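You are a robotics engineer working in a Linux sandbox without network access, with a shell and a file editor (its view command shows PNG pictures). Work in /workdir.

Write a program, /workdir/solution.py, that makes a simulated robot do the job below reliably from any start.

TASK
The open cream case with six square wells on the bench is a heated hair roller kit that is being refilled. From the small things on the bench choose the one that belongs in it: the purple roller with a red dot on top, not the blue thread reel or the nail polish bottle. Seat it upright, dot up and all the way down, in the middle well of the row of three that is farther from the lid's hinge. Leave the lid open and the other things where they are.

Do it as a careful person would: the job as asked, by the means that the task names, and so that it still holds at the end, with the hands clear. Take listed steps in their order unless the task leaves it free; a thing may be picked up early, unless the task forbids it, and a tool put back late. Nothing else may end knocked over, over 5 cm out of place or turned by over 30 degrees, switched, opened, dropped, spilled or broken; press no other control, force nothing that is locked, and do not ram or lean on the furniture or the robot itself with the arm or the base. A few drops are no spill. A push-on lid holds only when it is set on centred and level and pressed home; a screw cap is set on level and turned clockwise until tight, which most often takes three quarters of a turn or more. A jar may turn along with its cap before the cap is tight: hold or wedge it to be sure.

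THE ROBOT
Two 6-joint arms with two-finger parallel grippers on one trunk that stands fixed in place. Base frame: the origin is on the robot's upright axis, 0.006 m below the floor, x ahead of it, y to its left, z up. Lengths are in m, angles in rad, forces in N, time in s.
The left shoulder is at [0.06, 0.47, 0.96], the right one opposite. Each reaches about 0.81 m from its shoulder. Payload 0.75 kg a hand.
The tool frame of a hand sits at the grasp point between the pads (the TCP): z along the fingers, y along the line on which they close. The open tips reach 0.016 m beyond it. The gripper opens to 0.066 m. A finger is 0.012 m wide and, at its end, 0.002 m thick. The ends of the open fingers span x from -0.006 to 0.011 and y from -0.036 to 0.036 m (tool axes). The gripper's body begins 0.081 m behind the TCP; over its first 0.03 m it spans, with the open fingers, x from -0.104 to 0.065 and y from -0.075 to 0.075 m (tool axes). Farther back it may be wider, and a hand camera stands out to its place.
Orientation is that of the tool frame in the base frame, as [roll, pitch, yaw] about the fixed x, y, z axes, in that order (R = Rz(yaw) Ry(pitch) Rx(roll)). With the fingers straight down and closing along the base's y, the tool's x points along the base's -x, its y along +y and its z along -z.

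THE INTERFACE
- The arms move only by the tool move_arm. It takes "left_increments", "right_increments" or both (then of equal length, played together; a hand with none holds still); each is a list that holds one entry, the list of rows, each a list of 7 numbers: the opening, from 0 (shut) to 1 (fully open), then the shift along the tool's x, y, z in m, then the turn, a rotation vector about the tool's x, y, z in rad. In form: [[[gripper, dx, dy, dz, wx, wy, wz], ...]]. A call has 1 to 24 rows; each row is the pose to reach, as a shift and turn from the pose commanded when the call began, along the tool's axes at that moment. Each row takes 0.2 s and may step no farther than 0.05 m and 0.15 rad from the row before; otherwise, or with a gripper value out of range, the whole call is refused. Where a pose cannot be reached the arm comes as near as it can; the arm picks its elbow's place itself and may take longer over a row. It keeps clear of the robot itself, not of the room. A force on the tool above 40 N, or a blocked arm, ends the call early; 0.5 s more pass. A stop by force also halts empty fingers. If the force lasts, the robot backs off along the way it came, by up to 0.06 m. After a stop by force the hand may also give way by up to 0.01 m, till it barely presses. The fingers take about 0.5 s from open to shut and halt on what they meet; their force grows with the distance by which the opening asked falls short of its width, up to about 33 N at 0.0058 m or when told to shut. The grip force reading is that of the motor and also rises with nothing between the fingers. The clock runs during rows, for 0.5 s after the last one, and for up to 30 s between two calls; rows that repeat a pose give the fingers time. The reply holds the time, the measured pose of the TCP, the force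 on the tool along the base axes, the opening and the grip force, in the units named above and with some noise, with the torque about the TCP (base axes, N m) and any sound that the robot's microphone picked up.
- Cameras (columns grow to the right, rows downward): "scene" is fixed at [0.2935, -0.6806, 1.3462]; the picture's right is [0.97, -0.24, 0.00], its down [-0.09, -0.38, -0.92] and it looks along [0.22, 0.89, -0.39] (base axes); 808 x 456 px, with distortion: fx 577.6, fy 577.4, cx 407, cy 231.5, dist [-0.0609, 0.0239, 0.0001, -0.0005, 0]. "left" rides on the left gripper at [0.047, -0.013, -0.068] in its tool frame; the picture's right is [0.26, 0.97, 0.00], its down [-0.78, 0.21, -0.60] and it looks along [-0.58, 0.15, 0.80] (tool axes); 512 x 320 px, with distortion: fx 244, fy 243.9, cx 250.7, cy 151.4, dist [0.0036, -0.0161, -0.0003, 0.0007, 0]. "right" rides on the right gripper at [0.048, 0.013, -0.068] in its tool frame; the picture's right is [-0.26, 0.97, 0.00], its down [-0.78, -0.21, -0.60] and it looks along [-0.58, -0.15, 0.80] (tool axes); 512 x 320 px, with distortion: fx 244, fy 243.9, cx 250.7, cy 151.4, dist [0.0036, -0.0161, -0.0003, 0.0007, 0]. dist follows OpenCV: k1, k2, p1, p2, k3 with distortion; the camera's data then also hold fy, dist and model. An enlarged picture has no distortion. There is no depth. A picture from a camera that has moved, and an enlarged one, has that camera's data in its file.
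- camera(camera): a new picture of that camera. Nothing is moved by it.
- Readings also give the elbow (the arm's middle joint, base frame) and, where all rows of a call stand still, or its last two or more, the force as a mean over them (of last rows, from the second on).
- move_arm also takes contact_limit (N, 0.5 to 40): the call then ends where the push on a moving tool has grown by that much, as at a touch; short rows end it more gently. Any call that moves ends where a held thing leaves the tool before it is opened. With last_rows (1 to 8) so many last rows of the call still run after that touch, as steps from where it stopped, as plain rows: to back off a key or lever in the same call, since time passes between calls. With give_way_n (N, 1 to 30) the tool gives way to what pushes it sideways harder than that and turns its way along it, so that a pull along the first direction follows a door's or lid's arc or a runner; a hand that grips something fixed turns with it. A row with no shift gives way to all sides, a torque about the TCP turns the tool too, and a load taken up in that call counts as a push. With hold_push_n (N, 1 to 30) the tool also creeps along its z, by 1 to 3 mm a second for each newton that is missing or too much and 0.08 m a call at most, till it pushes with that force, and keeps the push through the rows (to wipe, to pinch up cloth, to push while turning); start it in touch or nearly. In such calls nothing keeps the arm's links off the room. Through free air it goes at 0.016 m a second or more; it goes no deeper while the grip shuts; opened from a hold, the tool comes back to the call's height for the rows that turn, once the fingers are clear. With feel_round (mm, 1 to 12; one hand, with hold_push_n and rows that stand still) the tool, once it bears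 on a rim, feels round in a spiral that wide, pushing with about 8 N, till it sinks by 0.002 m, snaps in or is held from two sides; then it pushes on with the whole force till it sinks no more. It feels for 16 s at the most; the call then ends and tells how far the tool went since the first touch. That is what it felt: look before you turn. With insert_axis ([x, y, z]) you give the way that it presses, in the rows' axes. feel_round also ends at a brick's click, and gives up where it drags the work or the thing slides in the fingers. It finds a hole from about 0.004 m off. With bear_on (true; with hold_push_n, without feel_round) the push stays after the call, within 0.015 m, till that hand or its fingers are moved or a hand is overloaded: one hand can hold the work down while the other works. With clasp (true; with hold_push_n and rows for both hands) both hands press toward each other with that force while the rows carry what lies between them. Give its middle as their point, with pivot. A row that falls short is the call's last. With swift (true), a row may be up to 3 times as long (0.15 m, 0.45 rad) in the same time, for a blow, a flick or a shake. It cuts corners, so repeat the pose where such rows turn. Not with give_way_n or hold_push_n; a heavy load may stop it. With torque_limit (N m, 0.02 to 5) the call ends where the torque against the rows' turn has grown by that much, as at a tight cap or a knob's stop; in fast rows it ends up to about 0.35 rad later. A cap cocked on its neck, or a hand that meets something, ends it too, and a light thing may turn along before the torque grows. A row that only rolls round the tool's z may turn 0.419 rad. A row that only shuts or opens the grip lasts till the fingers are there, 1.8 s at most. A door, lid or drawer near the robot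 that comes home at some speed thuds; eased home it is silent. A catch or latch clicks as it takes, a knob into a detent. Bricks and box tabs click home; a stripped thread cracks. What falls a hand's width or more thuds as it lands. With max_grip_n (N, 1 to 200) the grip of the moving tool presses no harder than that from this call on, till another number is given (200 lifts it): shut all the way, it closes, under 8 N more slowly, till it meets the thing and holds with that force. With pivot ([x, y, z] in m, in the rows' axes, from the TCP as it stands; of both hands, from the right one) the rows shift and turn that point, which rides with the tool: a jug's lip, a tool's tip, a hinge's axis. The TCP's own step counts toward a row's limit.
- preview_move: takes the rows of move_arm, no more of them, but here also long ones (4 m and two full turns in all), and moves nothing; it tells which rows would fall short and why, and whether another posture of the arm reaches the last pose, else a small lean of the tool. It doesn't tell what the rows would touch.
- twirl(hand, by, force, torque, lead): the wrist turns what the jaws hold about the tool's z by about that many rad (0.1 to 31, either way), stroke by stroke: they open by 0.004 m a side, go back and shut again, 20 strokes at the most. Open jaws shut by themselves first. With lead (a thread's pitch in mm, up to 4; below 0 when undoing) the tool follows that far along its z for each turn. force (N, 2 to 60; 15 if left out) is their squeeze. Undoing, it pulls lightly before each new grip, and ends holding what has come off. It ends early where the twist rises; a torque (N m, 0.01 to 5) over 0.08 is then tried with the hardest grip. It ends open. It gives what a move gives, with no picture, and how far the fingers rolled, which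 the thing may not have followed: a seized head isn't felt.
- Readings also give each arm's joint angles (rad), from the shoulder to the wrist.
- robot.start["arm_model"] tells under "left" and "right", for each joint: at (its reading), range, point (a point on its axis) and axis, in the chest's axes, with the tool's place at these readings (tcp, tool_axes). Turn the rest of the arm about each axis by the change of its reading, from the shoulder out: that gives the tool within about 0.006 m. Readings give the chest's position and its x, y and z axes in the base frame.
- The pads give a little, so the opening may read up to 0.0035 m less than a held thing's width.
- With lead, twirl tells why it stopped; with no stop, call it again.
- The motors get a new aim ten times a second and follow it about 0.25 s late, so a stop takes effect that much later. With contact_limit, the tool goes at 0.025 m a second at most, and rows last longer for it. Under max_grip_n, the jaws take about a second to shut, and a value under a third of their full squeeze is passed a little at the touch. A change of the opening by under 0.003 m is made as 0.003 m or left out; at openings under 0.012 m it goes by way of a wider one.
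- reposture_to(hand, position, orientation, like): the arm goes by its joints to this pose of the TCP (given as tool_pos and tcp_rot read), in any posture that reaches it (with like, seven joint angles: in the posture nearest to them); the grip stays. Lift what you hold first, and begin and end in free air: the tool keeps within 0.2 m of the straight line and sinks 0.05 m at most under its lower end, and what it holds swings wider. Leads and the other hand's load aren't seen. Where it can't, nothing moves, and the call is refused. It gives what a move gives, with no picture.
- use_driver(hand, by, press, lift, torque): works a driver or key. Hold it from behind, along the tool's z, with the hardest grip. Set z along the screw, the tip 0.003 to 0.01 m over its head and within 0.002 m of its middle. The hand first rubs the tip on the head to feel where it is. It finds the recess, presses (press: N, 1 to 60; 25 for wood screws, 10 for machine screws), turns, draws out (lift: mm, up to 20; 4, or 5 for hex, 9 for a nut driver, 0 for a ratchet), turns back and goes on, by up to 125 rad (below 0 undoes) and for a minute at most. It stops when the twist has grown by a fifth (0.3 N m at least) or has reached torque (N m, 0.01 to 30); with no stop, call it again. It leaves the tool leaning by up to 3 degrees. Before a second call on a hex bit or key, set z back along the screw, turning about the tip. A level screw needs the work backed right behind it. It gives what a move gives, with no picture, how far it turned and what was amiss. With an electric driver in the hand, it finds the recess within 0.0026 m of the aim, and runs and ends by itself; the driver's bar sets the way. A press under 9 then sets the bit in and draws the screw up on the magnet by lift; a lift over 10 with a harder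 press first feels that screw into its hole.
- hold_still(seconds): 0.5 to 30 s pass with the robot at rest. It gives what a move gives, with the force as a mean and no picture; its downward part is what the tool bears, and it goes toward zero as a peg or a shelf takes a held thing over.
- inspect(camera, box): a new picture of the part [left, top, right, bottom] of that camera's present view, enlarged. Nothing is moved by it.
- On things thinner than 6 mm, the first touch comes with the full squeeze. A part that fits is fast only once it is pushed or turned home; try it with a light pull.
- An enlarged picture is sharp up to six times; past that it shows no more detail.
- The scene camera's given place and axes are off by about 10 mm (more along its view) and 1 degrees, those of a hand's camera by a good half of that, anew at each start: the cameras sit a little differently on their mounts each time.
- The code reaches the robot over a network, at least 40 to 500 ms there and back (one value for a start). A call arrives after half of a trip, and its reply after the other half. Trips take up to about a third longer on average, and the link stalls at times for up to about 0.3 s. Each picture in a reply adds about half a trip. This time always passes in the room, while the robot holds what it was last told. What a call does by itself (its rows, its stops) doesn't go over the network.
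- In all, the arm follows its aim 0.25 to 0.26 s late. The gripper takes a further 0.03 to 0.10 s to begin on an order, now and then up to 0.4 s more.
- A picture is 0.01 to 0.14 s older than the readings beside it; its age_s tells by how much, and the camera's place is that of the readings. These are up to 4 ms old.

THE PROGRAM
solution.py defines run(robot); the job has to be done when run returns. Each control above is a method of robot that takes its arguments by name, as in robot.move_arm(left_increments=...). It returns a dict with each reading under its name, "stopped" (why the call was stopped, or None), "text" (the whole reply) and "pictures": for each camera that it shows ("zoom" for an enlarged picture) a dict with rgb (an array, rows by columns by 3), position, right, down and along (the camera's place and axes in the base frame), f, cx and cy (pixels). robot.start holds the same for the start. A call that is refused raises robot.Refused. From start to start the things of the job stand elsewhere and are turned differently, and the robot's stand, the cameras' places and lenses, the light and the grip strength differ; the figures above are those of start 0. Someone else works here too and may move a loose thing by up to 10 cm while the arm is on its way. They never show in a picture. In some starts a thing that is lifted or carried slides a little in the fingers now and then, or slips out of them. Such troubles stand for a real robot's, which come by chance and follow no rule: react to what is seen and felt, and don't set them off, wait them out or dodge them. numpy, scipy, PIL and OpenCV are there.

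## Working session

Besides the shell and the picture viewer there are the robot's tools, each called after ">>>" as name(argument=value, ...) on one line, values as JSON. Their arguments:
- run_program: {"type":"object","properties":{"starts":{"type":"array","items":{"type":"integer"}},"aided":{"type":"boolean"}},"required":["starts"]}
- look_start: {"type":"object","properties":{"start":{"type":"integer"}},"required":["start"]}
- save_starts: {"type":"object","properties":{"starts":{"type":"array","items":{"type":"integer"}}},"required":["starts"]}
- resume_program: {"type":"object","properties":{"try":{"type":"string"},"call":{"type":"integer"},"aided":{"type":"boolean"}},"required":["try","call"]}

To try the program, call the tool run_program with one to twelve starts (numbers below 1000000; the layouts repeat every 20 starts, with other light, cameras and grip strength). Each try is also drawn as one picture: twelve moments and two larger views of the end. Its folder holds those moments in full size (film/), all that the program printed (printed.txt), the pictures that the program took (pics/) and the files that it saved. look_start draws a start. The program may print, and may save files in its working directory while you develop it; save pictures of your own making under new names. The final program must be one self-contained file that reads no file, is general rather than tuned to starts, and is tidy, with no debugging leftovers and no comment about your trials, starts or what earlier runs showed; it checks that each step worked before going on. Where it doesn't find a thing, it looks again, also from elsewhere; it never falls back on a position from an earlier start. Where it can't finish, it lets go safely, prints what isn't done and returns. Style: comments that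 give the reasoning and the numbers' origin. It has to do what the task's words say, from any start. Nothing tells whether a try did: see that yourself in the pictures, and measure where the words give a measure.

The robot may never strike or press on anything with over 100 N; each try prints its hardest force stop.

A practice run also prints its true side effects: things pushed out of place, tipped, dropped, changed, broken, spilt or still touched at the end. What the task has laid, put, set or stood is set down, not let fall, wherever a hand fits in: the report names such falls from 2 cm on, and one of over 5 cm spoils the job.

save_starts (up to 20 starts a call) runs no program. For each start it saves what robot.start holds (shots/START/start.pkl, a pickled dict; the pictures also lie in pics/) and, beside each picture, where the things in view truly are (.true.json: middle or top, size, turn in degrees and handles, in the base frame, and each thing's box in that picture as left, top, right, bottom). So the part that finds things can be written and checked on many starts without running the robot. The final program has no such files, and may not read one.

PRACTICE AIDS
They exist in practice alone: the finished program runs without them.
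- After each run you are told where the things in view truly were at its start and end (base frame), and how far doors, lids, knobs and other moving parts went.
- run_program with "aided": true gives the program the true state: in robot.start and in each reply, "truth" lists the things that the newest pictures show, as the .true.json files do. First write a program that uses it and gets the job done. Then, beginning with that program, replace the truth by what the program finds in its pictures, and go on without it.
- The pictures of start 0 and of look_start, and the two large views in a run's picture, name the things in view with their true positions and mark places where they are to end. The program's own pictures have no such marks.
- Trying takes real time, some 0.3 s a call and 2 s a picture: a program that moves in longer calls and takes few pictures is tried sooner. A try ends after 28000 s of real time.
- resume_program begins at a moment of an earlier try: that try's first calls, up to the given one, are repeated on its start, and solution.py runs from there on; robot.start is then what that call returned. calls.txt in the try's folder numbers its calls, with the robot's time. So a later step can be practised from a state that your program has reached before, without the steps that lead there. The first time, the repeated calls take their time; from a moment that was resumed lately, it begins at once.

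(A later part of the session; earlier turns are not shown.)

View /workdir/runs/026_start209/film.png

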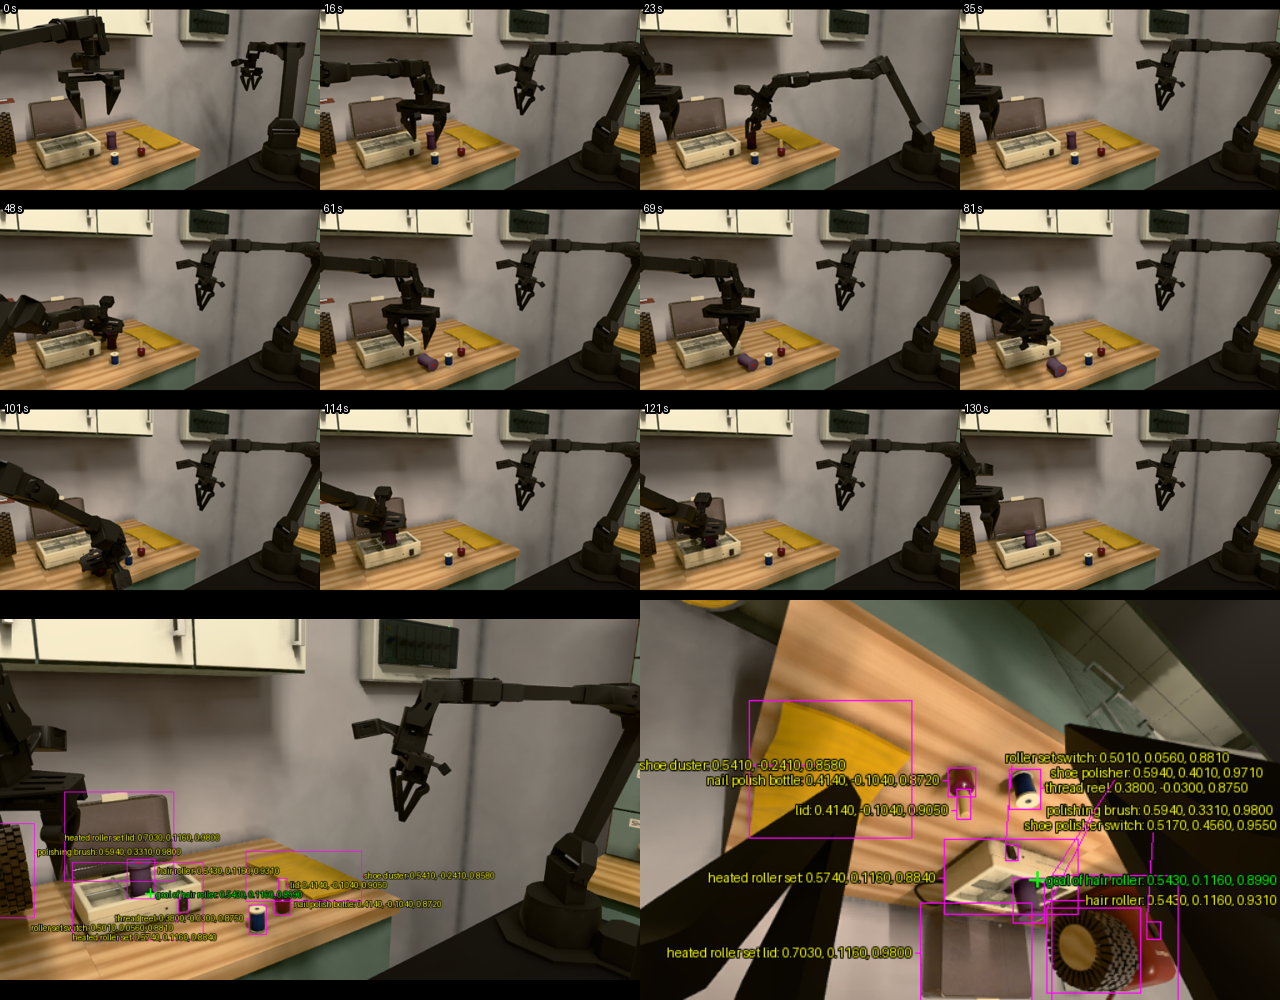

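```bash
cd /workdir && ls runs/026_start209 runs/026_start209/pics | head -90; cut -c1-220 runs/026_start209/calls.txt; ls dev
```

```text
runs/026_start209:
calls.txt
film
film.png
pics
printed.txt
solution.py

runs/026_start209/pics:
000_left.json
000_left.png
000_right.json
000_right.png
000_scene.json
000_scene.png
001_left.json
001_left.png
005_left.json
005_left.png
008_left.json
008_left.png
012_right.json
012_right.png
014_right.json
014_right.png
017_right.json
017_right.png
021_left.json
021_left.png
024_left.json
024_left.png
026_left.json
026_left.png
028_left.json
028_left.png
031_left.json
031_left.png
033_left.json
033_left.png
038_left.json
038_left.png
041_left.json
041_left.png
054_left.json
054_left.png
058_left.json
058_left.png
060_left.json
060_left.png
063_left.json
063_left.png
065_left.json
065_left.png
069_left.json
069_left.png
070_left.json
070_left.png
073_left.json
073_left.png
075_left.json
075_left.png
077_left.json
077_left.png
081_left.json
081_left.png
086_left.json
086_left.png
1 0.2 s camera
2 8.0 s move_arm
3 10.6 s move_arm
4 10.7 s camera
5 16.3 s move_arm
6 16.4 s camera
7 19.2 s move_arm
8 22.6 s move_arm
9 22.7 s camera
10 25.8 s move_arm
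11 25.9 s camera
12 28.0 s move_arm
13 28.1 s camera
14 35.0 s move_arm
15 38.4 s move_arm
16 38.5 s camera
17 43.5 s move_arm
18 43.5 s camera
19 45.6 s move_arm
20 45.7 s camera
21 46.8 s move_arm
22 46.9 s camera
23 48.5 s move_arm
24 48.6 s camera
25 50.9 s move_arm
26 50.9 s camera
27 54.0 s move_arm
28 56.0 s move_arm
29 58.2 s move_arm
30 58.3 s camera
31 60.8 s move_arm
32 60.9 s camera
33 68.9 s move_arm
34 71.5 s move_arm
35 72.9 s move_arm
36 74.1 s move_arm
37 75.1 s move_arm
38 77.3 s move_arm
39 78.1 s move_arm
40 80.7 s move_arm
41 83.0 s move_arm
42 83.1 s camera
43 95.4 s move_arm
44 96.8 s move_arm
45 96.9 s camera
46 99.0 s move_arm
47 99.0 s camera
48 100.6 s move_arm
49 100.7 s camera
50 102.7 s move_arm
51 102.8 s camera
52 108.5 s move_arm
53 111.8 s move_arm
54 111.9 s camera
55 112.2 s camera
56 114.4 s move_arm
57 114.5 s camera
58 116.0 s move_arm
59 116.1 s camera
60 118.0 s move_arm
61 118.1 s camera
62 119.6 s move_arm
63 120.6 s move_arm
64 120.7 s camera
65 122.2 s move_arm
66 124.7 s move_arm
67 127.1 s move_arm
68 127.2 s camera
69 130.0 s move_arm
a.png
aided_main.py
b.png
big.sh
c.png
cal.pkl
cams.pkl
col.py
crop.py
data.py
drop.py
edit.py
exp_fric.py
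fing.py
fric.py
grid.py
hand.py
kin.py
left.png
load.py
m0.png
m1.png
meas.py
mont.py
mont2.py
o1.txt
o2.txt
ov.py
plantest.py
resume.py
right.png
show.py
sight.pkl
t10.py
t11.py
t12.py
t13.py
t14.py
t15.py
t16.py
t17.py
t18.py
t19.py
t2.py
t20.py
t21.py
t22.py
t23.py
t3.py
t4.py
t5.py
t6.py
t7.py
t8.py
t9.py
tc.txt
tcase.py
tr.py
trace.py
```

```bash
cd /workdir && python3 - <<'E'
import cv2, numpy as np
d='runs/026_start209/pics/'
ims=[]
for n in ['028','031','033','038','041','054']:
    im=cv2.imread(d+n+'_left.png'); cv2.putText(im,n,(5,20),0,0.6,(0,255,0),2); ims.append(im)
cv2.imwrite('dev/a.png',np.vstack([np.hstack(ims[:3]),np.hstack(ims[3:])]))
E
```

```text
(no output)
```

View /workdir/dev/a.png

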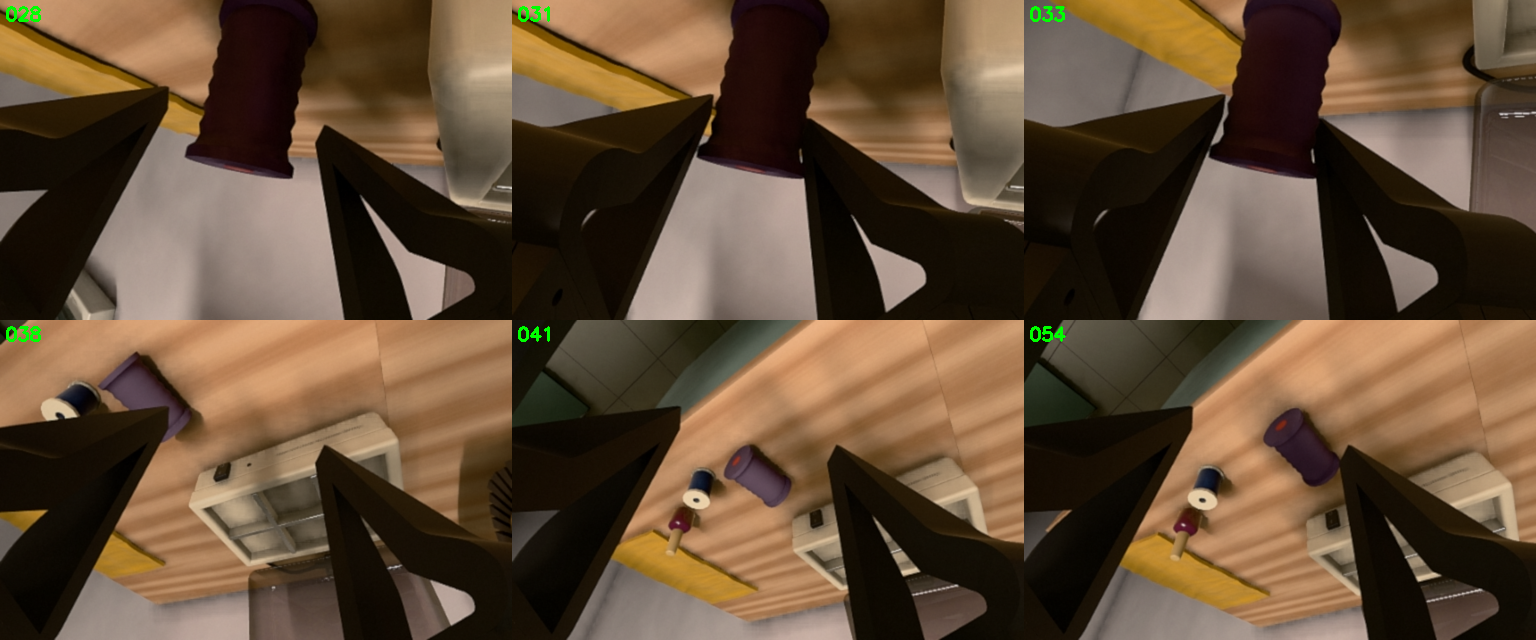

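View /workdir/runs/026_start202/film.png

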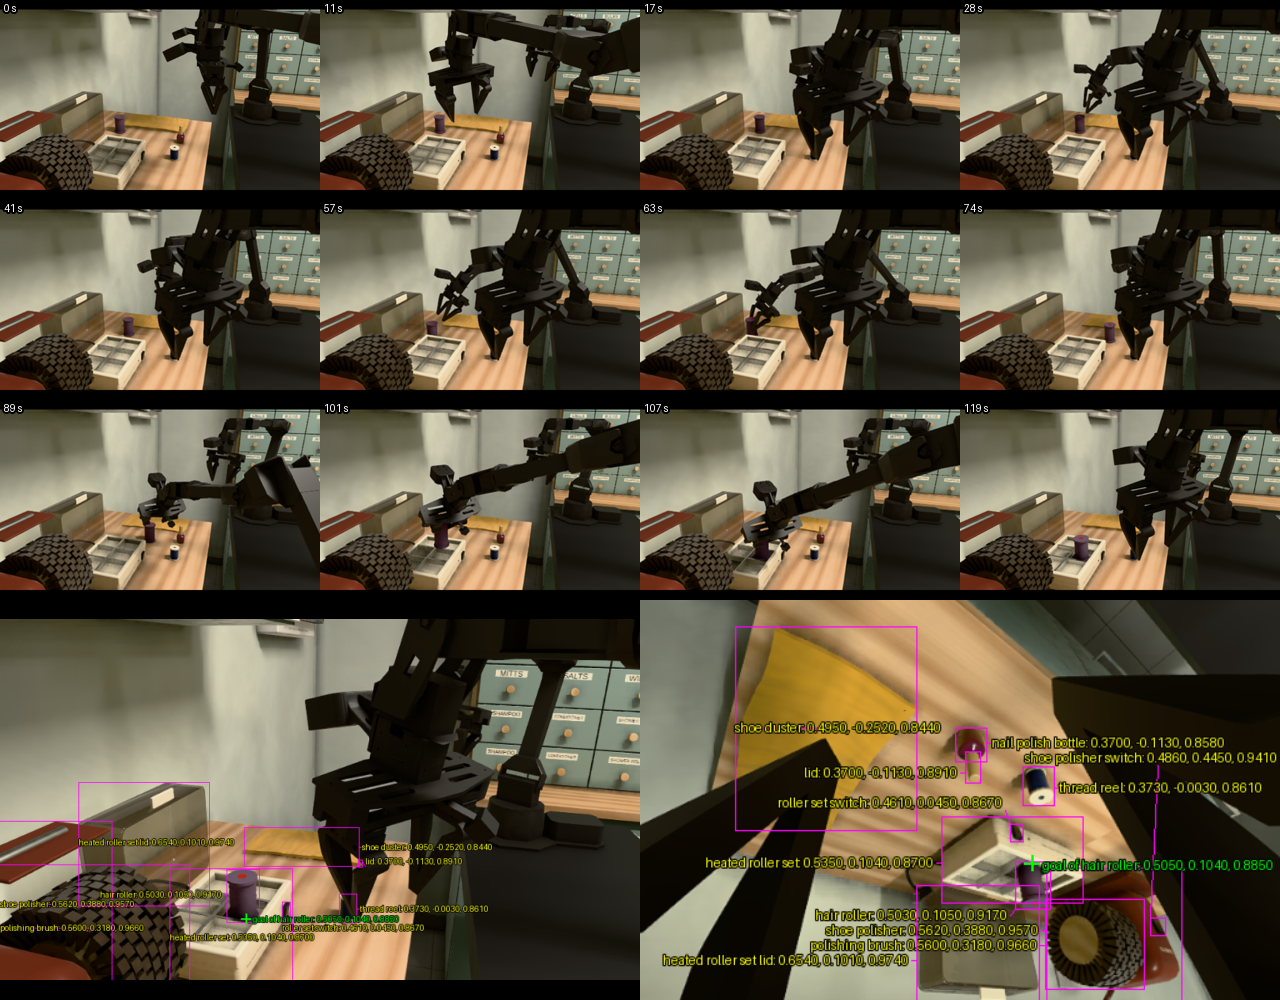

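>>> run_program(starts=[210,211,212,213,214,215,216,217,218,219])

```text
start 210: the program ran to its end; ended at 102 s after 54 calls; force stops 0; side effects: none; picture: runs/027_start210/film.png
truly, at the start (base frame, m): hair roller middle [0.622, -0.095, 0.873], turned -131.0 degrees; roller set front middle well top [0.51, 0.091, 0.885], turned -88.0 degrees; lid middle [0.39, -0.134, 0.891], turned -178.0 degrees; nail polish bottle middle [0.39, -0.134, 0.858], turned -178.0 degrees; thread reel middle [0.385, -0.024, 0.861], turned -178.0 degrees; roller set switch middle [0.471, 0.029, 0.867], turned to -0.0 degrees (shut 0.0, open 16.0); shoe duster middle [0.522, -0.266, 0.844], its own corners [[0.648, -0.186, 0.846], [0.392, -0.204, 0.844], [0.397, -0.336, 0.844], [0.653, -0.318, 0.846]], 100% lying open; heated roller set middle [0.541, 0.092, 0.87], turned -88.0 degrees; polishing brush middle [0.552, 0.308, 0.966], turned to 0.0 degrees (shut 0.0, open 360.0); heated roller set lid middle [0.669, 0.097, 0.967], turned to 97.3 degrees (shut 0.0, open 100.0); locker four door middle [0.57, -0.183, 1.425], turned to 0.0 degrees (shut 0.0, open 88.0)
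truly, at the end (base frame, m): hair roller middle [0.512, 0.089, 0.917], turned -113.0 degrees; roller set front middle well top [0.51, 0.091, 0.885], turned -88.0 degrees; lid middle [0.39, -0.134, 0.891], turned -178.0 degrees; nail polish bottle middle [0.39, -0.134, 0.858], turned -178.0 degrees; polishing brush middle [0.552, 0.308, 0.966], turned to 0.0 degrees (shut 0.0, open 360.0); shoe polisher middle [0.55, 0.378, 0.958], turned -88.0 degrees; thread reel middle [0.385, -0.024, 0.861], turned -178.0 degrees; shoe duster middle [0.522, -0.266, 0.844], its own corners [[0.648, -0.186, 0.846], [0.392, -0.204, 0.844], [0.397, -0.336, 0.844], [0.653, -0.318, 0.846]], 100% lying open; heated roller set middle [0.541, 0.092, 0.87], turned -88.0 degrees; roller set switch middle [0.471, 0.029, 0.867], turned to -0.0 degrees (shut 0.0, open 16.0); heated roller set lid middle [0.669, 0.097, 0.967], turned to 97.4 degrees (shut 0.0, open 100.0)
truly, parts that move: roller set switch turns from 0 (shut) to 16 (open) degrees: -0 at the start, -0 to -0 on the way, -0 at the end; polishing brush turns from 0 (shut) to 360 (open) degrees: 0 at the start, 0 to 0 on the way, 0 at the end; heated roller set lid turns from 0 (shut) to 100 (open) degrees: 97.3 at the start, 97.3 to 97.4 on the way, 97.4 at the end; locker four door turns from 0 (shut) to 88 (open) degrees: 0 at the start, 0 to 0 on the way, 0 at the end
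The roller is seated in the front middle well.

start 211: the program ran to its end; ended at 111 s after 55 calls; force stops 0; side effects: none; picture: runs/027_start211/film.png
truly, at the start (base frame, m): hair roller middle [0.664, -0.065, 0.884], turned -13.0 degrees; roller set front middle well top [0.509, 0.086, 0.896], turned -86.0 degrees; lid middle [0.395, -0.142, 0.902], turned -176.0 degrees; nail polish bottle middle [0.395, -0.142, 0.869], turned -176.0 degrees; thread reel middle [0.387, -0.033, 0.872], turned -176.0 degrees; roller set switch middle [0.471, 0.023, 0.878], turned to -0.0 degrees (shut 0.0, open 16.0); shoe duster middle [0.531, -0.27, 0.855], its own corners [[0.655, -0.188, 0.857], [0.399, -0.213, 0.855], [0.407, -0.344, 0.855], [0.663, -0.319, 0.857]], 100% lying open; heated roller set middle [0.54, 0.088, 0.881], turned -86.0 degrees; polishing brush middle [0.545, 0.304, 0.977], turned to 0.0 degrees (shut 0.0, open 360.0); heated roller set lid middle [0.664, 0.096, 0.981], turned to 93.9 degrees (shut 0.0, open 100.0); shoe polisher middle [0.541, 0.374, 0.968], turned -86.0 degrees
truly, at the end (base frame, m): hair roller middle [0.512, 0.084, 0.928], turned 3.0 degrees; roller set front middle well top [0.509, 0.086, 0.896], turned -86.0 degrees; lid middle [0.395, -0.142, 0.902], turned -176.0 degrees; polishing brush middle [0.545, 0.304, 0.977], turned to 0.0 degrees (shut 0.0, open 360.0); nail polish bottle middle [0.395, -0.142, 0.869], turned -176.0 degrees; shoe polisher middle [0.541, 0.374, 0.968], turned -86.0 degrees; thread reel middle [0.387, -0.033, 0.872], turned -176.0 degrees; shoe duster middle [0.531, -0.27, 0.855], its own corners [[0.655, -0.188, 0.857], [0.399, -0.213, 0.855], [0.407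, -0.344, 0.855], [0.663, -0.319, 0.857]], 100% lying open; heated roller set middle [0.54, 0.088, 0.881], turned -86.0 degrees; roller set switch middle [0.471, 0.023, 0.878], turned to -0.0 degrees (shut 0.0, open 16.0); heated roller set lid middle [0.664, 0.096, 0.981], turned to 94.0 degrees (shut 0.0, open 100.0); locker two door middle [0.541, 0.333, 1.435], turned to 0.0 degrees (shut 0.0, open 88.0)
truly, parts that move: roller set switch turns from 0 (shut) to 16 (open) degrees: -0 at the start, -0 to -0 on the way, -0 at the end; polishing brush turns from 0 (shut) to 360 (open) degrees: 0 at the start, 0 to 0 on the way, 0 at the end; heated roller set lid turns from 0 (shut) to 100 (open) degrees: 93.9 at the start, 93.9 to 94 on the way, 94 at the end; locker three door turns from 0 (shut) to 88 (open) degrees: 0 at the start, 0 to 0 on the way, 0 at the end; locker two door turns from 0 (shut) to 88 (open) degrees: 0 at the start, 0 to 0 on the way, 0 at the end; shoe polisher switch turns from 0 (shut) to 16 (open) degrees: -0 at the start, -0 to -0 on the way, -0 at the end
The roller is seated in the front middle well.

start 212: the program ran to its end; ended at 74 s after 44 calls; force stops 0; side effects: none; picture: runs/027_start212/film.png
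truly, at the start (base frame, m): hair roller middle [0.567, -0.031, 0.892], turned 126.0 degrees; roller set front middle well top [0.502, 0.167, 0.904], turned -84.0 degrees; polishing brush middle [0.53, 0.387, 0.985], turned to 0.0 degrees (shut 0.0, open 360.0); roller set switch middle [0.467, 0.103, 0.886], turned to -0.0 degrees (shut 0.0, open 16.0); heated roller set middle [0.533, 0.17, 0.889], turned -84.0 degrees; thread reel middle [0.385, 0.044, 0.88], turned -174.0 degrees; shoe polisher switch middle [0.439, 0.502, 0.96], turned to -0.0 degrees (shut 0.0, open 16.0); heated roller set lid middle [0.65, 0.183, 0.993], turned to 88.8 degrees (shut 0.0, open 100.0); lid middle [0.397, -0.065, 0.91], turned -174.0 degrees; shoe polisher middle [0.522, 0.456, 0.976], turned -84.0 degrees; nail polish bottle middle [0.397, -0.065, 0.877], turned -174.0 degrees; heated roller set cord middle [0.674, 0.115, 0.87]; locker three door middle [0.552, 0.157, 1.443], turned to 0.0 degrees (shut 0.0, open 88.0); heated roller set plug middle [0.728, 0.192, 0.877], turned 9.0 degrees; locker two door middle [0.525, 0.415, 1.443], turned to 0.0 degrees (shut 0.0, open 88.0)
truly, at the end (base frame, m): hair roller middle [0.503, 0.166, 0.936], turned 130.0 degrees; roller set front middle well top [0.502, 0.167, 0.904], turned -84.0 degrees; polishing brush middle [0.53, 0.387, 0.985], turned to 0.0 degrees (shut 0.0, open 360.0); shoe polisher switch middle [0.439, 0.502, 0.96], turned to -0.0 degrees (shut 0.0, open 16.0); lid middle [0.397, -0.065, 0.91], turned -174.0 degrees; nail polish bottle middle [0.397, -0.065, 0.877], turned -174.0 degrees; shoe polisher middle [0.522, 0.456, 0.976], turned -84.0 degrees; roller set switch middle [0.467, 0.103, 0.886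], turned to -0.0 degrees (shut 0.0, open 16.0); heated roller set middle [0.533, 0.17, 0.889], turned -84.0 degrees; thread reel middle [0.385, 0.044, 0.88], turned -174.0 degrees; heated roller set lid middle [0.65, 0.183, 0.993], turned to 88.9 degrees (shut 0.0, open 100.0); shoe duster middle [0.538, -0.188, 0.863], its own corners [[0.659, -0.1, 0.865], [0.404, -0.135, 0.863], [0.418, -0.267, 0.863], [0.672, -0.231, 0.865]], 100% lying open; locker two door middle [0.525, 0.415, 1.443], turned to 0.0 degrees (shut 0.0, open 88.0); valet bench left top drawer middle [0.423, 0.543, 0.717], slid to 0.0 (shut 0.0, open 0.32)
truly, parts that move: polishing brush turns from 0 (shut) to 360 (open) degrees: 0 at the start, 0 to 0 on the way, 0 at the end; roller set switch turns from 0 (shut) to 16 (open) degrees: -0 at the start, -0 to -0 on the way, -0 at the end; shoe polisher switch turns from 0 (shut) to 16 (open) degrees: -0 at the start, -0 to -0 on the way, -0 at the end; heated roller set lid turns from 0 (shut) to 100 (open) degrees: 88.8 at the start, 88.8 to 88.9 on the way, 88.9 at the end; locker three door turns from 0 (shut) to 88 (open) degrees: 0 at the start, 0 to 0 on the way, 0 at the end; locker two door turns from 0 (shut) to 88 (open) degrees: 0 at the start, 0 to 0 on the way, 0 at the end; valet bench left top drawer slides from 0 (shut) to 320 (open) mm: 0 at the start, 0 to 0 on the way, 0 at the end
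The roller is seated in the front middle well.

start 213: the program ran to its end; ended at 96 s after 57 calls; force stops 0; side effects: none; picture: runs/027_start213/film.png
truly, at the start (base frame, m): hair roller middle [0.582, -0.15, 0.881], turned -167.0 degrees; roller set front middle well top [0.567, 0.051, 0.893], turned -96.0 degrees; thread reel middle [0.426, -0.044, 0.869], turned 174.0 degrees; lid middle [0.414, -0.153, 0.899], turned 174.0 degrees; roller set switch middle [0.518, -0.004, 0.875], turned to -0.0 degrees (shut 0.0, open 16.0); nail polish bottle middle [0.414, -0.153, 0.866], turned 174.0 degrees; heated roller set middle [0.597, 0.047, 0.878], turned -96.0 degrees; polishing brush middle [0.641, 0.259, 0.974], turned to 0.0 degrees (shut 0.0, open 360.0); heated roller set lid middle [0.724, 0.033, 0.976], turned to 96.6 degrees (shut 0.0, open 100.0)
truly, at the end (base frame, m): hair roller middle [0.568, 0.049, 0.925], turned -103.0 degrees; roller set front middle well top [0.567, 0.051, 0.893], turned -96.0 degrees; lid middle [0.414, -0.153, 0.899], turned 174.0 degrees; nail polish bottle middle [0.414, -0.153, 0.866], turned 174.0 degrees; shoe polisher switch middle [0.578, 0.392, 0.949], turned to -0.0 degrees (shut 0.0, open 16.0); thread reel middle [0.426, -0.044, 0.869], turned 174.0 degrees; shoe duster middle [0.525, -0.303, 0.852], its own corners [[0.662, -0.244, 0.854], [0.405, -0.223, 0.852], [0.39, -0.355, 0.853], [0.647, -0.375, 0.854]], 100% lying open; polishing brush middle [0.641, 0.259, 0.974], turned to 0.0 degrees (shut 0.0, open 360.0); shoe polisher middle [0.649, 0.328, 0.966], turned -96.0 degrees; roller set switch middle [0.518, -0.004, 0.875], turned to -0.0 degrees (shut 0.0, open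 16.0); heated roller set middle [0.597, 0.047, 0.878], turned -96.0 degrees
truly, parts that move: roller set switch turns from 0 (shut) to 16 (open) degrees: -0 at the start, -0 to -0 on the way, -0 at the end; polishing brush turns from 0 (shut) to 360 (open) degrees: 0 at the start, 0 to 0 on the way, 0 at the end; heated roller set lid turns from 0 (shut) to 100 (open) degrees: 96.6 at the start, 96.6 to 96.6 on the way, 96.6 at the end; shoe polisher switch turns from 0 (shut) to 16 (open) degrees: -0 at the start, -0 to -0 on the way, -0 at the end; locker three door turns from 0 (shut) to 88 (open) degrees: 0 at the start, 0 to 0 on the way, 0 at the end; valet bench right door turns from 0 (shut) to 100 (open) degrees: 0 at the start, 0 to 0 on the way, 0 at the end
The roller is seated in the front middle well.

start 214: the program ran to its end; ended at 58 s after 35 calls; force stops 0; side effects: none; picture: runs/027_start214/film.png
truly, at the start (base frame, m): hair roller middle [0.463, -0.049, 0.89], turned -179.0 degrees; roller set front middle well top [0.512, 0.095, 0.902], turned -93.0 degrees; lid middle [0.372, -0.118, 0.908], turned 177.0 degrees; nail polish bottle middle [0.372, -0.118, 0.875], turned 177.0 degrees; thread reel middle [0.377, -0.008, 0.878], turned 177.0 degrees; roller set switch middle [0.467, 0.037, 0.884], turned to -0.0 degrees (shut 0.0, open 16.0); shoe duster middle [0.492, -0.261, 0.861], its own corners [[0.625, -0.193, 0.863], [0.368, -0.188, 0.861], [0.361, -0.32, 0.861], [0.618, -0.324, 0.863]], 100% lying open; heated roller set middle [0.542, 0.094, 0.887], turned -93.0 degrees; polishing brush middle [0.572, 0.308, 0.983], turned to 0.0 degrees (shut 0.0, open 360.0); heated roller set lid middle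 [0.664, 0.088, 0.989], turned to 92.2 degrees (shut 0.0, open 100.0); shoe polisher switch middle [0.501, 0.436, 0.958], turned to -0.0 degrees (shut 0.0, open 16.0)
truly, at the end (base frame, m): hair roller middle [0.512, 0.094, 0.934], turned -145.0 degrees; roller set front middle well top [0.512, 0.095, 0.902], turned -93.0 degrees; lid middle [0.372, -0.118, 0.908], turned 177.0 degrees; nail polish bottle middle [0.372, -0.118, 0.875], turned 177.0 degrees; shoe polisher switch middle [0.501, 0.436, 0.958], turned to -0.0 degrees (shut 0.0, open 16.0); polishing brush middle [0.572, 0.308, 0.983], turned to 0.0 degrees (shut 0.0, open 360.0); shoe duster middle [0.492, -0.261, 0.861], its own corners [[0.625, -0.193, 0.863], [0.368, -0.188, 0.861], [0.361, -0.32, 0.861], [0.618, -0.324, 0.863]], 100% lying open; thread reel middle [0.377, -0.008, 0.878], turned 177.0 degrees; shoe polisher middle [0.576, 0.378, 0.975], turned -93.0 degrees; roller set switch middle [0.467, 0.037, 0.884], turned to -0.0 degrees (shut 0.0, open 16.0); heated roller set middle [0.542, 0.094, 0.887], turned -93.0 degrees; heated roller set lid middle [0.664, 0.088, 0.989], turned to 92.3 degrees (shut 0.0, open 100.0)
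truly, parts that move: roller set switch turns from 0 (shut) to 16 (open) degrees: -0 at the start, -0 to -0 on the way, -0 at the end; polishing brush turns from 0 (shut) to 360 (open) degrees: 0 at the start, 0 to 0 on the way, 0 at the end; heated roller set lid turns from 0 (shut) to 100 (open) degrees: 92.2 at the start, 92.2 to 92.3 on the way, 92.3 at the end; shoe polisher switch turns from 0 (shut) to 16 (open) degrees: -0 at the start, -0 to -0 on the way, -0 at the end; locker two door turns from 0 (shut) to 88 (open) degrees: 0 at the start, 0 to 0 on the way, 0 at the end
The roller is seated in the front middle well.

start 215: the program ran to its end; ended at 104 s after 60 calls; force stops 0; side effects: none; picture: runs/027_start215/film.png
truly, at the start (base frame, m): hair roller middle [0.691, -0.076, 0.886], turned -11.0 degrees; roller set front middle well top [0.565, 0.09, 0.898], turned -94.0 degrees; lid middle [0.421, -0.121, 0.904], turned 176.0 degrees; nail polish bottle middle [0.421, -0.121, 0.871], turned 176.0 degrees; thread reel middle [0.429, -0.011, 0.874], turned 176.0 degrees; shoe duster middle [0.539, -0.266, 0.857], its own corners [[0.673, -0.2, 0.859], [0.416, -0.191, 0.857], [0.407, -0.323, 0.857], [0.664, -0.332, 0.859]], 100% lying open; heated roller set middle [0.596, 0.088, 0.883], turned -94.0 degrees; polishing brush middle [0.63, 0.301, 0.979], turned to 0.0 degrees (shut 0.0, open 360.0); heated roller set lid middle [0.722, 0.08, 0.981], turned to 95.8 degrees (shut 0.0, open 100.0); shoe polisher middle [0.635, 0.371, 0.971], turned -94.0 degrees
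truly, at the end (base frame, m): hair roller middle [0.566, 0.089, 0.93], turned -7.0 degrees; roller set front middle well top [0.565, 0.09, 0.898], turned -94.0 degrees; lid middle [0.421, -0.121, 0.904], turned 176.0 degrees; nail polish bottle middle [0.421, -0.121, 0.871], turned 176.0 degrees; shoe polisher switch middle [0.561, 0.431, 0.954], turned to -0.0 degrees (shut 0.0, open 16.0); polishing brush middle [0.63, 0.301, 0.979], turned to 0.0 degrees (shut 0.0, open 360.0); shoe duster middle [0.539, -0.266, 0.857], its own corners [[0.673, -0.2, 0.859], [0.416, -0.191, 0.857], [0.407, -0.323, 0.857], [0.664, -0.332, 0.859]], 100% lying open; thread reel middle [0.429, -0.011, 0.874], turned 176.0 degrees; shoe polisher middle [0.635, 0.371, 0.971], turned -94.0 degrees; roller set switch middle [0.519, 0.033, 0.88], turned to -0.0 degrees (shut 0.0, open 16.0); heated roller set middle [0.596, 0.088, 0.883], turned -94.0 degrees
truly, parts that move: polishing brush turns from 0 (shut) to 360 (open) degrees: 0 at the start, 0 to 0 on the way, 0 at the end; heated roller set lid turns from 0 (shut) to 100 (open) degrees: 95.8 at the start, 95.8 to 95.9 on the way, 95.9 at the end; locker three door turns from 0 (shut) to 88 (open) degrees: 0 at the start, 0 to 0 on the way, 0 at the end; roller set switch turns from 0 (shut) to 16 (open) degrees: -0 at the start, -0 to -0 on the way, -0 at the end; shoe polisher switch turns from 0 (shut) to 16 (open) degrees: -0 at the start, -0 to -0 on the way, -0 at the end; valet bench left top drawer slides from 0 (shut) to 320 (open) mm: 0 at the start, 0 to 0 on the way, 0 at the end
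Starting over: the roller is no longer where it was.
The roller is seated in the front middle well.

start 216: the program ran to its end; ended at 74 s after 40 calls; force stops 0; side effects: none; picture: runs/027_start216/film.png
truly, at the start (base frame, m): hair roller middle [0.465, -0.073, 0.874], turned -162.0 degrees; roller set front middle well top [0.529, 0.128, 0.886], turned -88.0 degrees; lid middle [0.405, -0.096, 0.892], turned -178.0 degrees; nail polish bottle middle [0.405, -0.096, 0.859], turned -178.0 degrees; thread reel middle [0.402, 0.014, 0.862], turned -178.0 degrees; roller set switch middle [0.488, 0.066, 0.868], turned to -0.0 degrees (shut 0.0, open 16.0); polishing brush middle [0.573, 0.344, 0.967], turned to 0.0 degrees (shut 0.0, open 360.0); heated roller set middle [0.559, 0.128, 0.871], turned -88.0 degrees; shoe duster middle [0.536, -0.229, 0.845], its own corners [[0.663, -0.151, 0.847], [0.407, -0.166, 0.845], [0.41, -0.298, 0.845], [0.667, -0.283, 0.847]], 100% lying open; heated roller set lid middle [0.683, 0.132, 0.972], turned to 93.0 degrees (shut 0.0, open 100.0); locker three door middle [0.577, 0.113, 1.425], turned to 0.0 degrees (shut 0.0, open 88.0); shoe polisher middle [0.571, 0.414, 0.959], turned -88.0 degrees; locker two door middle [0.57, 0.373, 1.425], turned to 0.0 degrees (shut 0.0, open 88.0)
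truly, at the end (base frame, m): hair roller middle [0.528, 0.126, 0.918], turned -130.0 degrees; roller set front middle well top [0.529, 0.128, 0.886], turned -88.0 degrees; lid middle [0.405, -0.096, 0.892], turned -178.0 degrees; polishing brush middle [0.573, 0.344, 0.967], turned to 0.0 degrees (shut 0.0, open 360.0); nail polish bottle middle [0.405, -0.096, 0.859], turned -178.0 degrees; shoe polisher middle [0.571, 0.414, 0.959], turned -88.0 degrees; roller set switch middle [0.488, 0.066, 0.868], turned to -0.0 degrees (shut 0.0, open 16.0); shoe duster middle [0.536, -0.229, 0.845], its own corners [[0.663, -0.151, 0.847], [0.407, -0.166, 0.845], [0.41, -0.298, 0.845], [0.667, -0.283, 0.847]], 100% lying open; thread reel middle [0.402, 0.014, 0.862], turned -178.0 degrees; heated roller set middle [0.559, 0.128, 0.871], turned -88.0 degrees; heated roller set lid middle [0.683, 0.132, 0.972], turned to 93.1 degrees (shut 0.0, open 100.0)
truly, parts that move: roller set switch turns from 0 (shut) to 16 (open) degrees: -0 at the start, -0 to -0 on the way, -0 at the end; polishing brush turns from 0 (shut) to 360 (open) degrees: 0 at the start, 0 to 0 on the way, 0 at the end; heated roller set lid turns from 0 (shut) to 100 (open) degrees: 93 at the start, 93 to 93.1 on the way, 93.1 at the end; locker three door turns from 0 (shut) to 88 (open) degrees: 0 at the start, 0 to 0 on the way, 0 at the end; locker two door turns from 0 (shut) to 88 (open) degrees: 0 at the start, 0 to 0 on the way, 0 at the end
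The roller is seated in the front middle well.

start 217: the program ran to its end; ended at 95 s after 59 calls; force stops 0; side effects: none; picture: runs/027_start217/film.png
truly, at the start (base frame, m): hair roller middle [0.515, -0.063, 0.884], turned 35.0 degrees; roller set front middle well top [0.555, 0.087, 0.896], turned -97.0 degrees; lid middle [0.4, -0.116, 0.902], turned 173.0 degrees; nail polish bottle middle [0.4, -0.116, 0.869], turned 173.0 degrees; thread reel middle [0.413, -0.007, 0.872], turned 173.0 degrees; roller set switch middle [0.506, 0.033, 0.877], turned to -0.0 degrees (shut 0.0, open 16.0); shoe duster middle [0.51, -0.267, 0.855], its own corners [[0.647, -0.208, 0.856], [0.391, -0.186, 0.855], [0.375, -0.317, 0.855], [0.631, -0.339, 0.857]], 100% lying open; heated roller set middle [0.585, 0.083, 0.881], turned -97.0 degrees; polishing brush middle [0.631, 0.295, 0.977], turned to 0.0 degrees (shut 0.0, open 360.0)
truly, at the end (base frame, m): hair roller middle [0.556, 0.087, 0.928], turned 85.0 degrees; roller set front middle well top [0.555, 0.087, 0.896], turned -97.0 degrees; lid middle [0.4, -0.116, 0.902], turned 173.0 degrees; nail polish bottle middle [0.4, -0.116, 0.869], turned 173.0 degrees; shoe polisher switch middle [0.569, 0.428, 0.951], turned to -0.0 degrees (shut 0.0, open 16.0); shoe duster middle [0.51, -0.267, 0.855], its own corners [[0.647, -0.208, 0.856], [0.391, -0.186, 0.855], [0.375, -0.317, 0.855], [0.631, -0.339, 0.857]], 100% lying open; polishing brush middle [0.631, 0.295, 0.977], turned to 0.0 degrees (shut 0.0, open 360.0); thread reel middle [0.413, -0.007, 0.872], turned 173.0 degrees; roller set switch middle [0.506, 0.033, 0.877], turned to -0.0 degrees (shut 0.0, open 16.0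); shoe polisher middle [0.639, 0.364, 0.968], turned -97.0 degrees; heated roller set middle [0.585, 0.083, 0.881], turned -97.0 degrees
truly, parts that move: roller set switch turns from 0 (shut) to 16 (open) degrees: -0 at the start, -0 to -0 on the way, -0 at the end; polishing brush turns from 0 (shut) to 360 (open) degrees: 0 at the start, 0 to 0 on the way, 0 at the end; heated roller set lid turns from 0 (shut) to 100 (open) degrees: 100 at the start, 100 to 100 on the way, 100 at the end; locker three door turns from 0 (shut) to 88 (open) degrees: 0 at the start, 0 to 0 on the way, 0 at the end; shoe polisher switch turns from 0 (shut) to 16 (open) degrees: -0 at the start, -0 to -0 on the way, -0 at the end
The roller is seated in the front middle well.

start 218: the program ran to its end; ended at 79 s after 45 calls; force stops 0; side effects: none; picture: runs/027_start218/film.png
truly, at the start (base frame, m): hair roller middle [0.469, -0.053, 0.889], turned -81.0 degrees; roller set front middle well top [0.532, 0.099, 0.901], turned -95.0 degrees; thread reel middle [0.394, 0.0, 0.877], turned 175.0 degrees; roller set switch middle [0.486, 0.042, 0.882], turned to -0.0 degrees (shut 0.0, open 16.0); lid middle [0.385, -0.11, 0.907], turned 175.0 degrees; nail polish bottle middle [0.385, -0.11, 0.874], turned 175.0 degrees; heated roller set middle [0.563, 0.096, 0.886], turned -95.0 degrees; polishing brush middle [0.6, 0.309, 0.982], turned to 0.0 degrees (shut 0.0, open 360.0); heated roller set lid middle [0.681, 0.087, 0.99], turned to 89.0 degrees (shut 0.0, open 100.0)
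truly, at the end (base frame, m): hair roller middle [0.533, 0.098, 0.933], turned -85.0 degrees; roller set front middle well top [0.532, 0.099, 0.901], turned -95.0 degrees; lid middle [0.385, -0.11, 0.907], turned 175.0 degrees; nail polish bottle middle [0.385, -0.11, 0.874], turned 175.0 degrees; shoe polisher switch middle [0.533, 0.44, 0.956], turned to -0.0 degrees (shut 0.0, open 16.0); polishing brush middle [0.6, 0.309, 0.982], turned to 0.0 degrees (shut 0.0, open 360.0); shoe duster middle [0.501, -0.257, 0.86], its own corners [[0.636, -0.193, 0.861], [0.379, -0.18, 0.859], [0.369, -0.312, 0.86], [0.625, -0.324, 0.862]], 100% lying open; thread reel middle [0.394, 0.0, 0.877], turned 175.0 degrees; shoe polisher middle [0.605, 0.379, 0.973], turned -95.0 degrees; roller set switch middle [0.486, 0.042, 0.882], turned to -0.0 degrees (shut 0.0, open 16.0); heated roller set middle [0.563, 0.096, 0.886], turned -95.0 degrees; heated roller set lid middle [0.681, 0.087, 0.99], turned to 89.0 degrees (shut 0.0, open 100.0)
truly, parts that move: roller set switch turns from 0 (shut) to 16 (open) degrees: -0 at the start, -0 to -0 on the way, -0 at the end; polishing brush turns from 0 (shut) to 360 (open) degrees: 0 at the start, 0 to 0 on the way, 0 at the end; heated roller set lid turns from 0 (shut) to 100 (open) degrees: 89 at the start, 89 to 89 on the way, 89 at the end; shoe polisher switch turns from 0 (shut) to 16 (open) degrees: -0 at the start, -0 to -0 on the way, -0 at the end
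Starting over: the roller slipped out of the fingers.
The roller is seated in the front middle well.

start 219: the program ran to its end; ended at 136 s after 80 calls; force stops 0; side effects: none; picture: runs/027_start219/film.png
truly, at the start (base frame, m): hair roller middle [0.459, -0.161, 0.874], turned -154.0 degrees; roller set front middle well top [0.505, 0.082, 0.886], turned -88.0 degrees; lid middle [0.383, -0.142, 0.892], turned -178.0 degrees; nail polish bottle middle [0.383, -0.142, 0.859], turned -178.0 degrees; thread reel middle [0.38, -0.032, 0.862], turned -178.0 degrees; roller set switch middle [0.465, 0.021, 0.868], turned to -0.0 degrees (shut 0.0, open 16.0); heated roller set middle [0.536, 0.083, 0.871], turned -88.0 degrees; shoe duster middle [0.515, -0.274, 0.845], its own corners [[0.642, -0.196, 0.847], [0.385, -0.212, 0.845], [0.39, -0.344, 0.845], [0.646, -0.327, 0.847]], 100% lying open; polishing brush middle [0.548, 0.299, 0.967], turned to 0.0 degrees (shut 0.0, open 360.0); shoe polisher switch middle [0.466, 0.421, 0.942], turned to -0.0 degrees (shut 0.0, open 16.0); heated roller set lid middle [0.661, 0.088, 0.97], turned to 94.7 degrees (shut 0.0, open 100.0); shoe polisher middle [0.546, 0.369, 0.958], turned -88.0 degrees
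truly, at the end (base frame, m): hair roller middle [0.506, 0.082, 0.918], turned -126.0 degrees; roller set front middle well top [0.505, 0.082, 0.886], turned -88.0 degrees; lid middle [0.383, -0.142, 0.892], turned -178.0 degrees; shoe polisher switch middle [0.466, 0.421, 0.942], turned to -0.0 degrees (shut 0.0, open 16.0); nail polish bottle middle [0.383, -0.142, 0.859], turned -178.0 degrees; polishing brush middle [0.548, 0.299, 0.967], turned to 0.0 degrees (shut 0.0, open 360.0); shoe polisher middle [0.546, 0.369, 0.958], turned -88.0 degrees; thread reel middle [0.38, -0.032, 0.862], turned -178.0 degrees; shoe duster middle [0.515, -0.274, 0.845], its own corners [[0.642, -0.196, 0.847], [0.385, -0.212, 0.845], [0.39, -0.344, 0.845], [0.646, -0.327, 0.847]], 100% lying open; roller set switch middle [0.465, 0.021, 0.868], turned to -0.0 degrees (shut 0.0, open 16.0); heated roller set middle [0.536, 0.083, 0.871], turned -88.0 degrees; heated roller set lid middle [0.661, 0.088, 0.97], turned to 94.7 degrees (shut 0.0, open 100.0); valet bench left top drawer middle [0.453, 0.462, 0.699], slid to 0.0 (shut 0.0, open 0.32); locker two door middle [0.545, 0.328, 1.425], turned to 0.0 degrees (shut 0.0, open 88.0)
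truly, parts that move: roller set switch turns from 0 (shut) to 16 (open) degrees: -0 at the start, -0 to -0 on the way, -0 at the end; polishing brush turns from 0 (shut) to 360 (open) degrees: 0 at the start, 0 to 0 on the way, 0 at the end; shoe polisher switch turns from 0 (shut) to 16 (open) degrees: -0 at the start, -0 to -0 on the way, -0 at the end; heated roller set lid turns from 0 (shut) to 100 (open) degrees: 94.7 at the start, 94.7 to 94.7 on the way, 94.7 at the end; locker three door turns from 0 (shut) to 88 (open) degrees: 0 at the start, 0 to 0 on the way, 0 at the end; locker two door turns from 0 (shut) to 88 (open) degrees: 0 at the start, 0 to 0 on the way, 0 at the end; valet bench left top drawer slides from 0 (shut) to 320 (open) mm: 0 at the start, 0 to 0 on the way, 0 at the end
Starting over: the roller is no longer where it was.
The roller is seated in the front middle well.
```

```bash
cd /workdir && python3 - <<'E'
import cv2, numpy as np, glob
ims=[]
for d in sorted(glob.glob('runs/026_start*')+glob.glob('runs/027_start*')):
    f=sorted(glob.glob(d+'/pics/*_left.png'))[-1]
    im=cv2.imread(f)[40:280,100:400].copy(); cv2.putText(im,d[-3:],(5,20),0,0.6,(0,255,0),2); ims.append(im)
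cv2.imwrite('dev/a.png',np.vstack([np.hstack(ims[k:k+5]) for k in range(0,20,5)]))
E
cmp solution.py runs/027_start219/solution.py && cmp solution.py runs/026_start200/solution.py && echo same; tail -n 12 solution.py
```

```text
same
        return trouble or "the roller did not end in its well"


def run(robot):
    job = Job(robot)
    trouble = job.do()
    if trouble:
        with suppress(Trouble, robot.Refused):
            job.stand_back()
        print(f"Not done: the roller is not seated in its well ({trouble}).")
    else:
        print("The roller is seated in the front middle well.")
```

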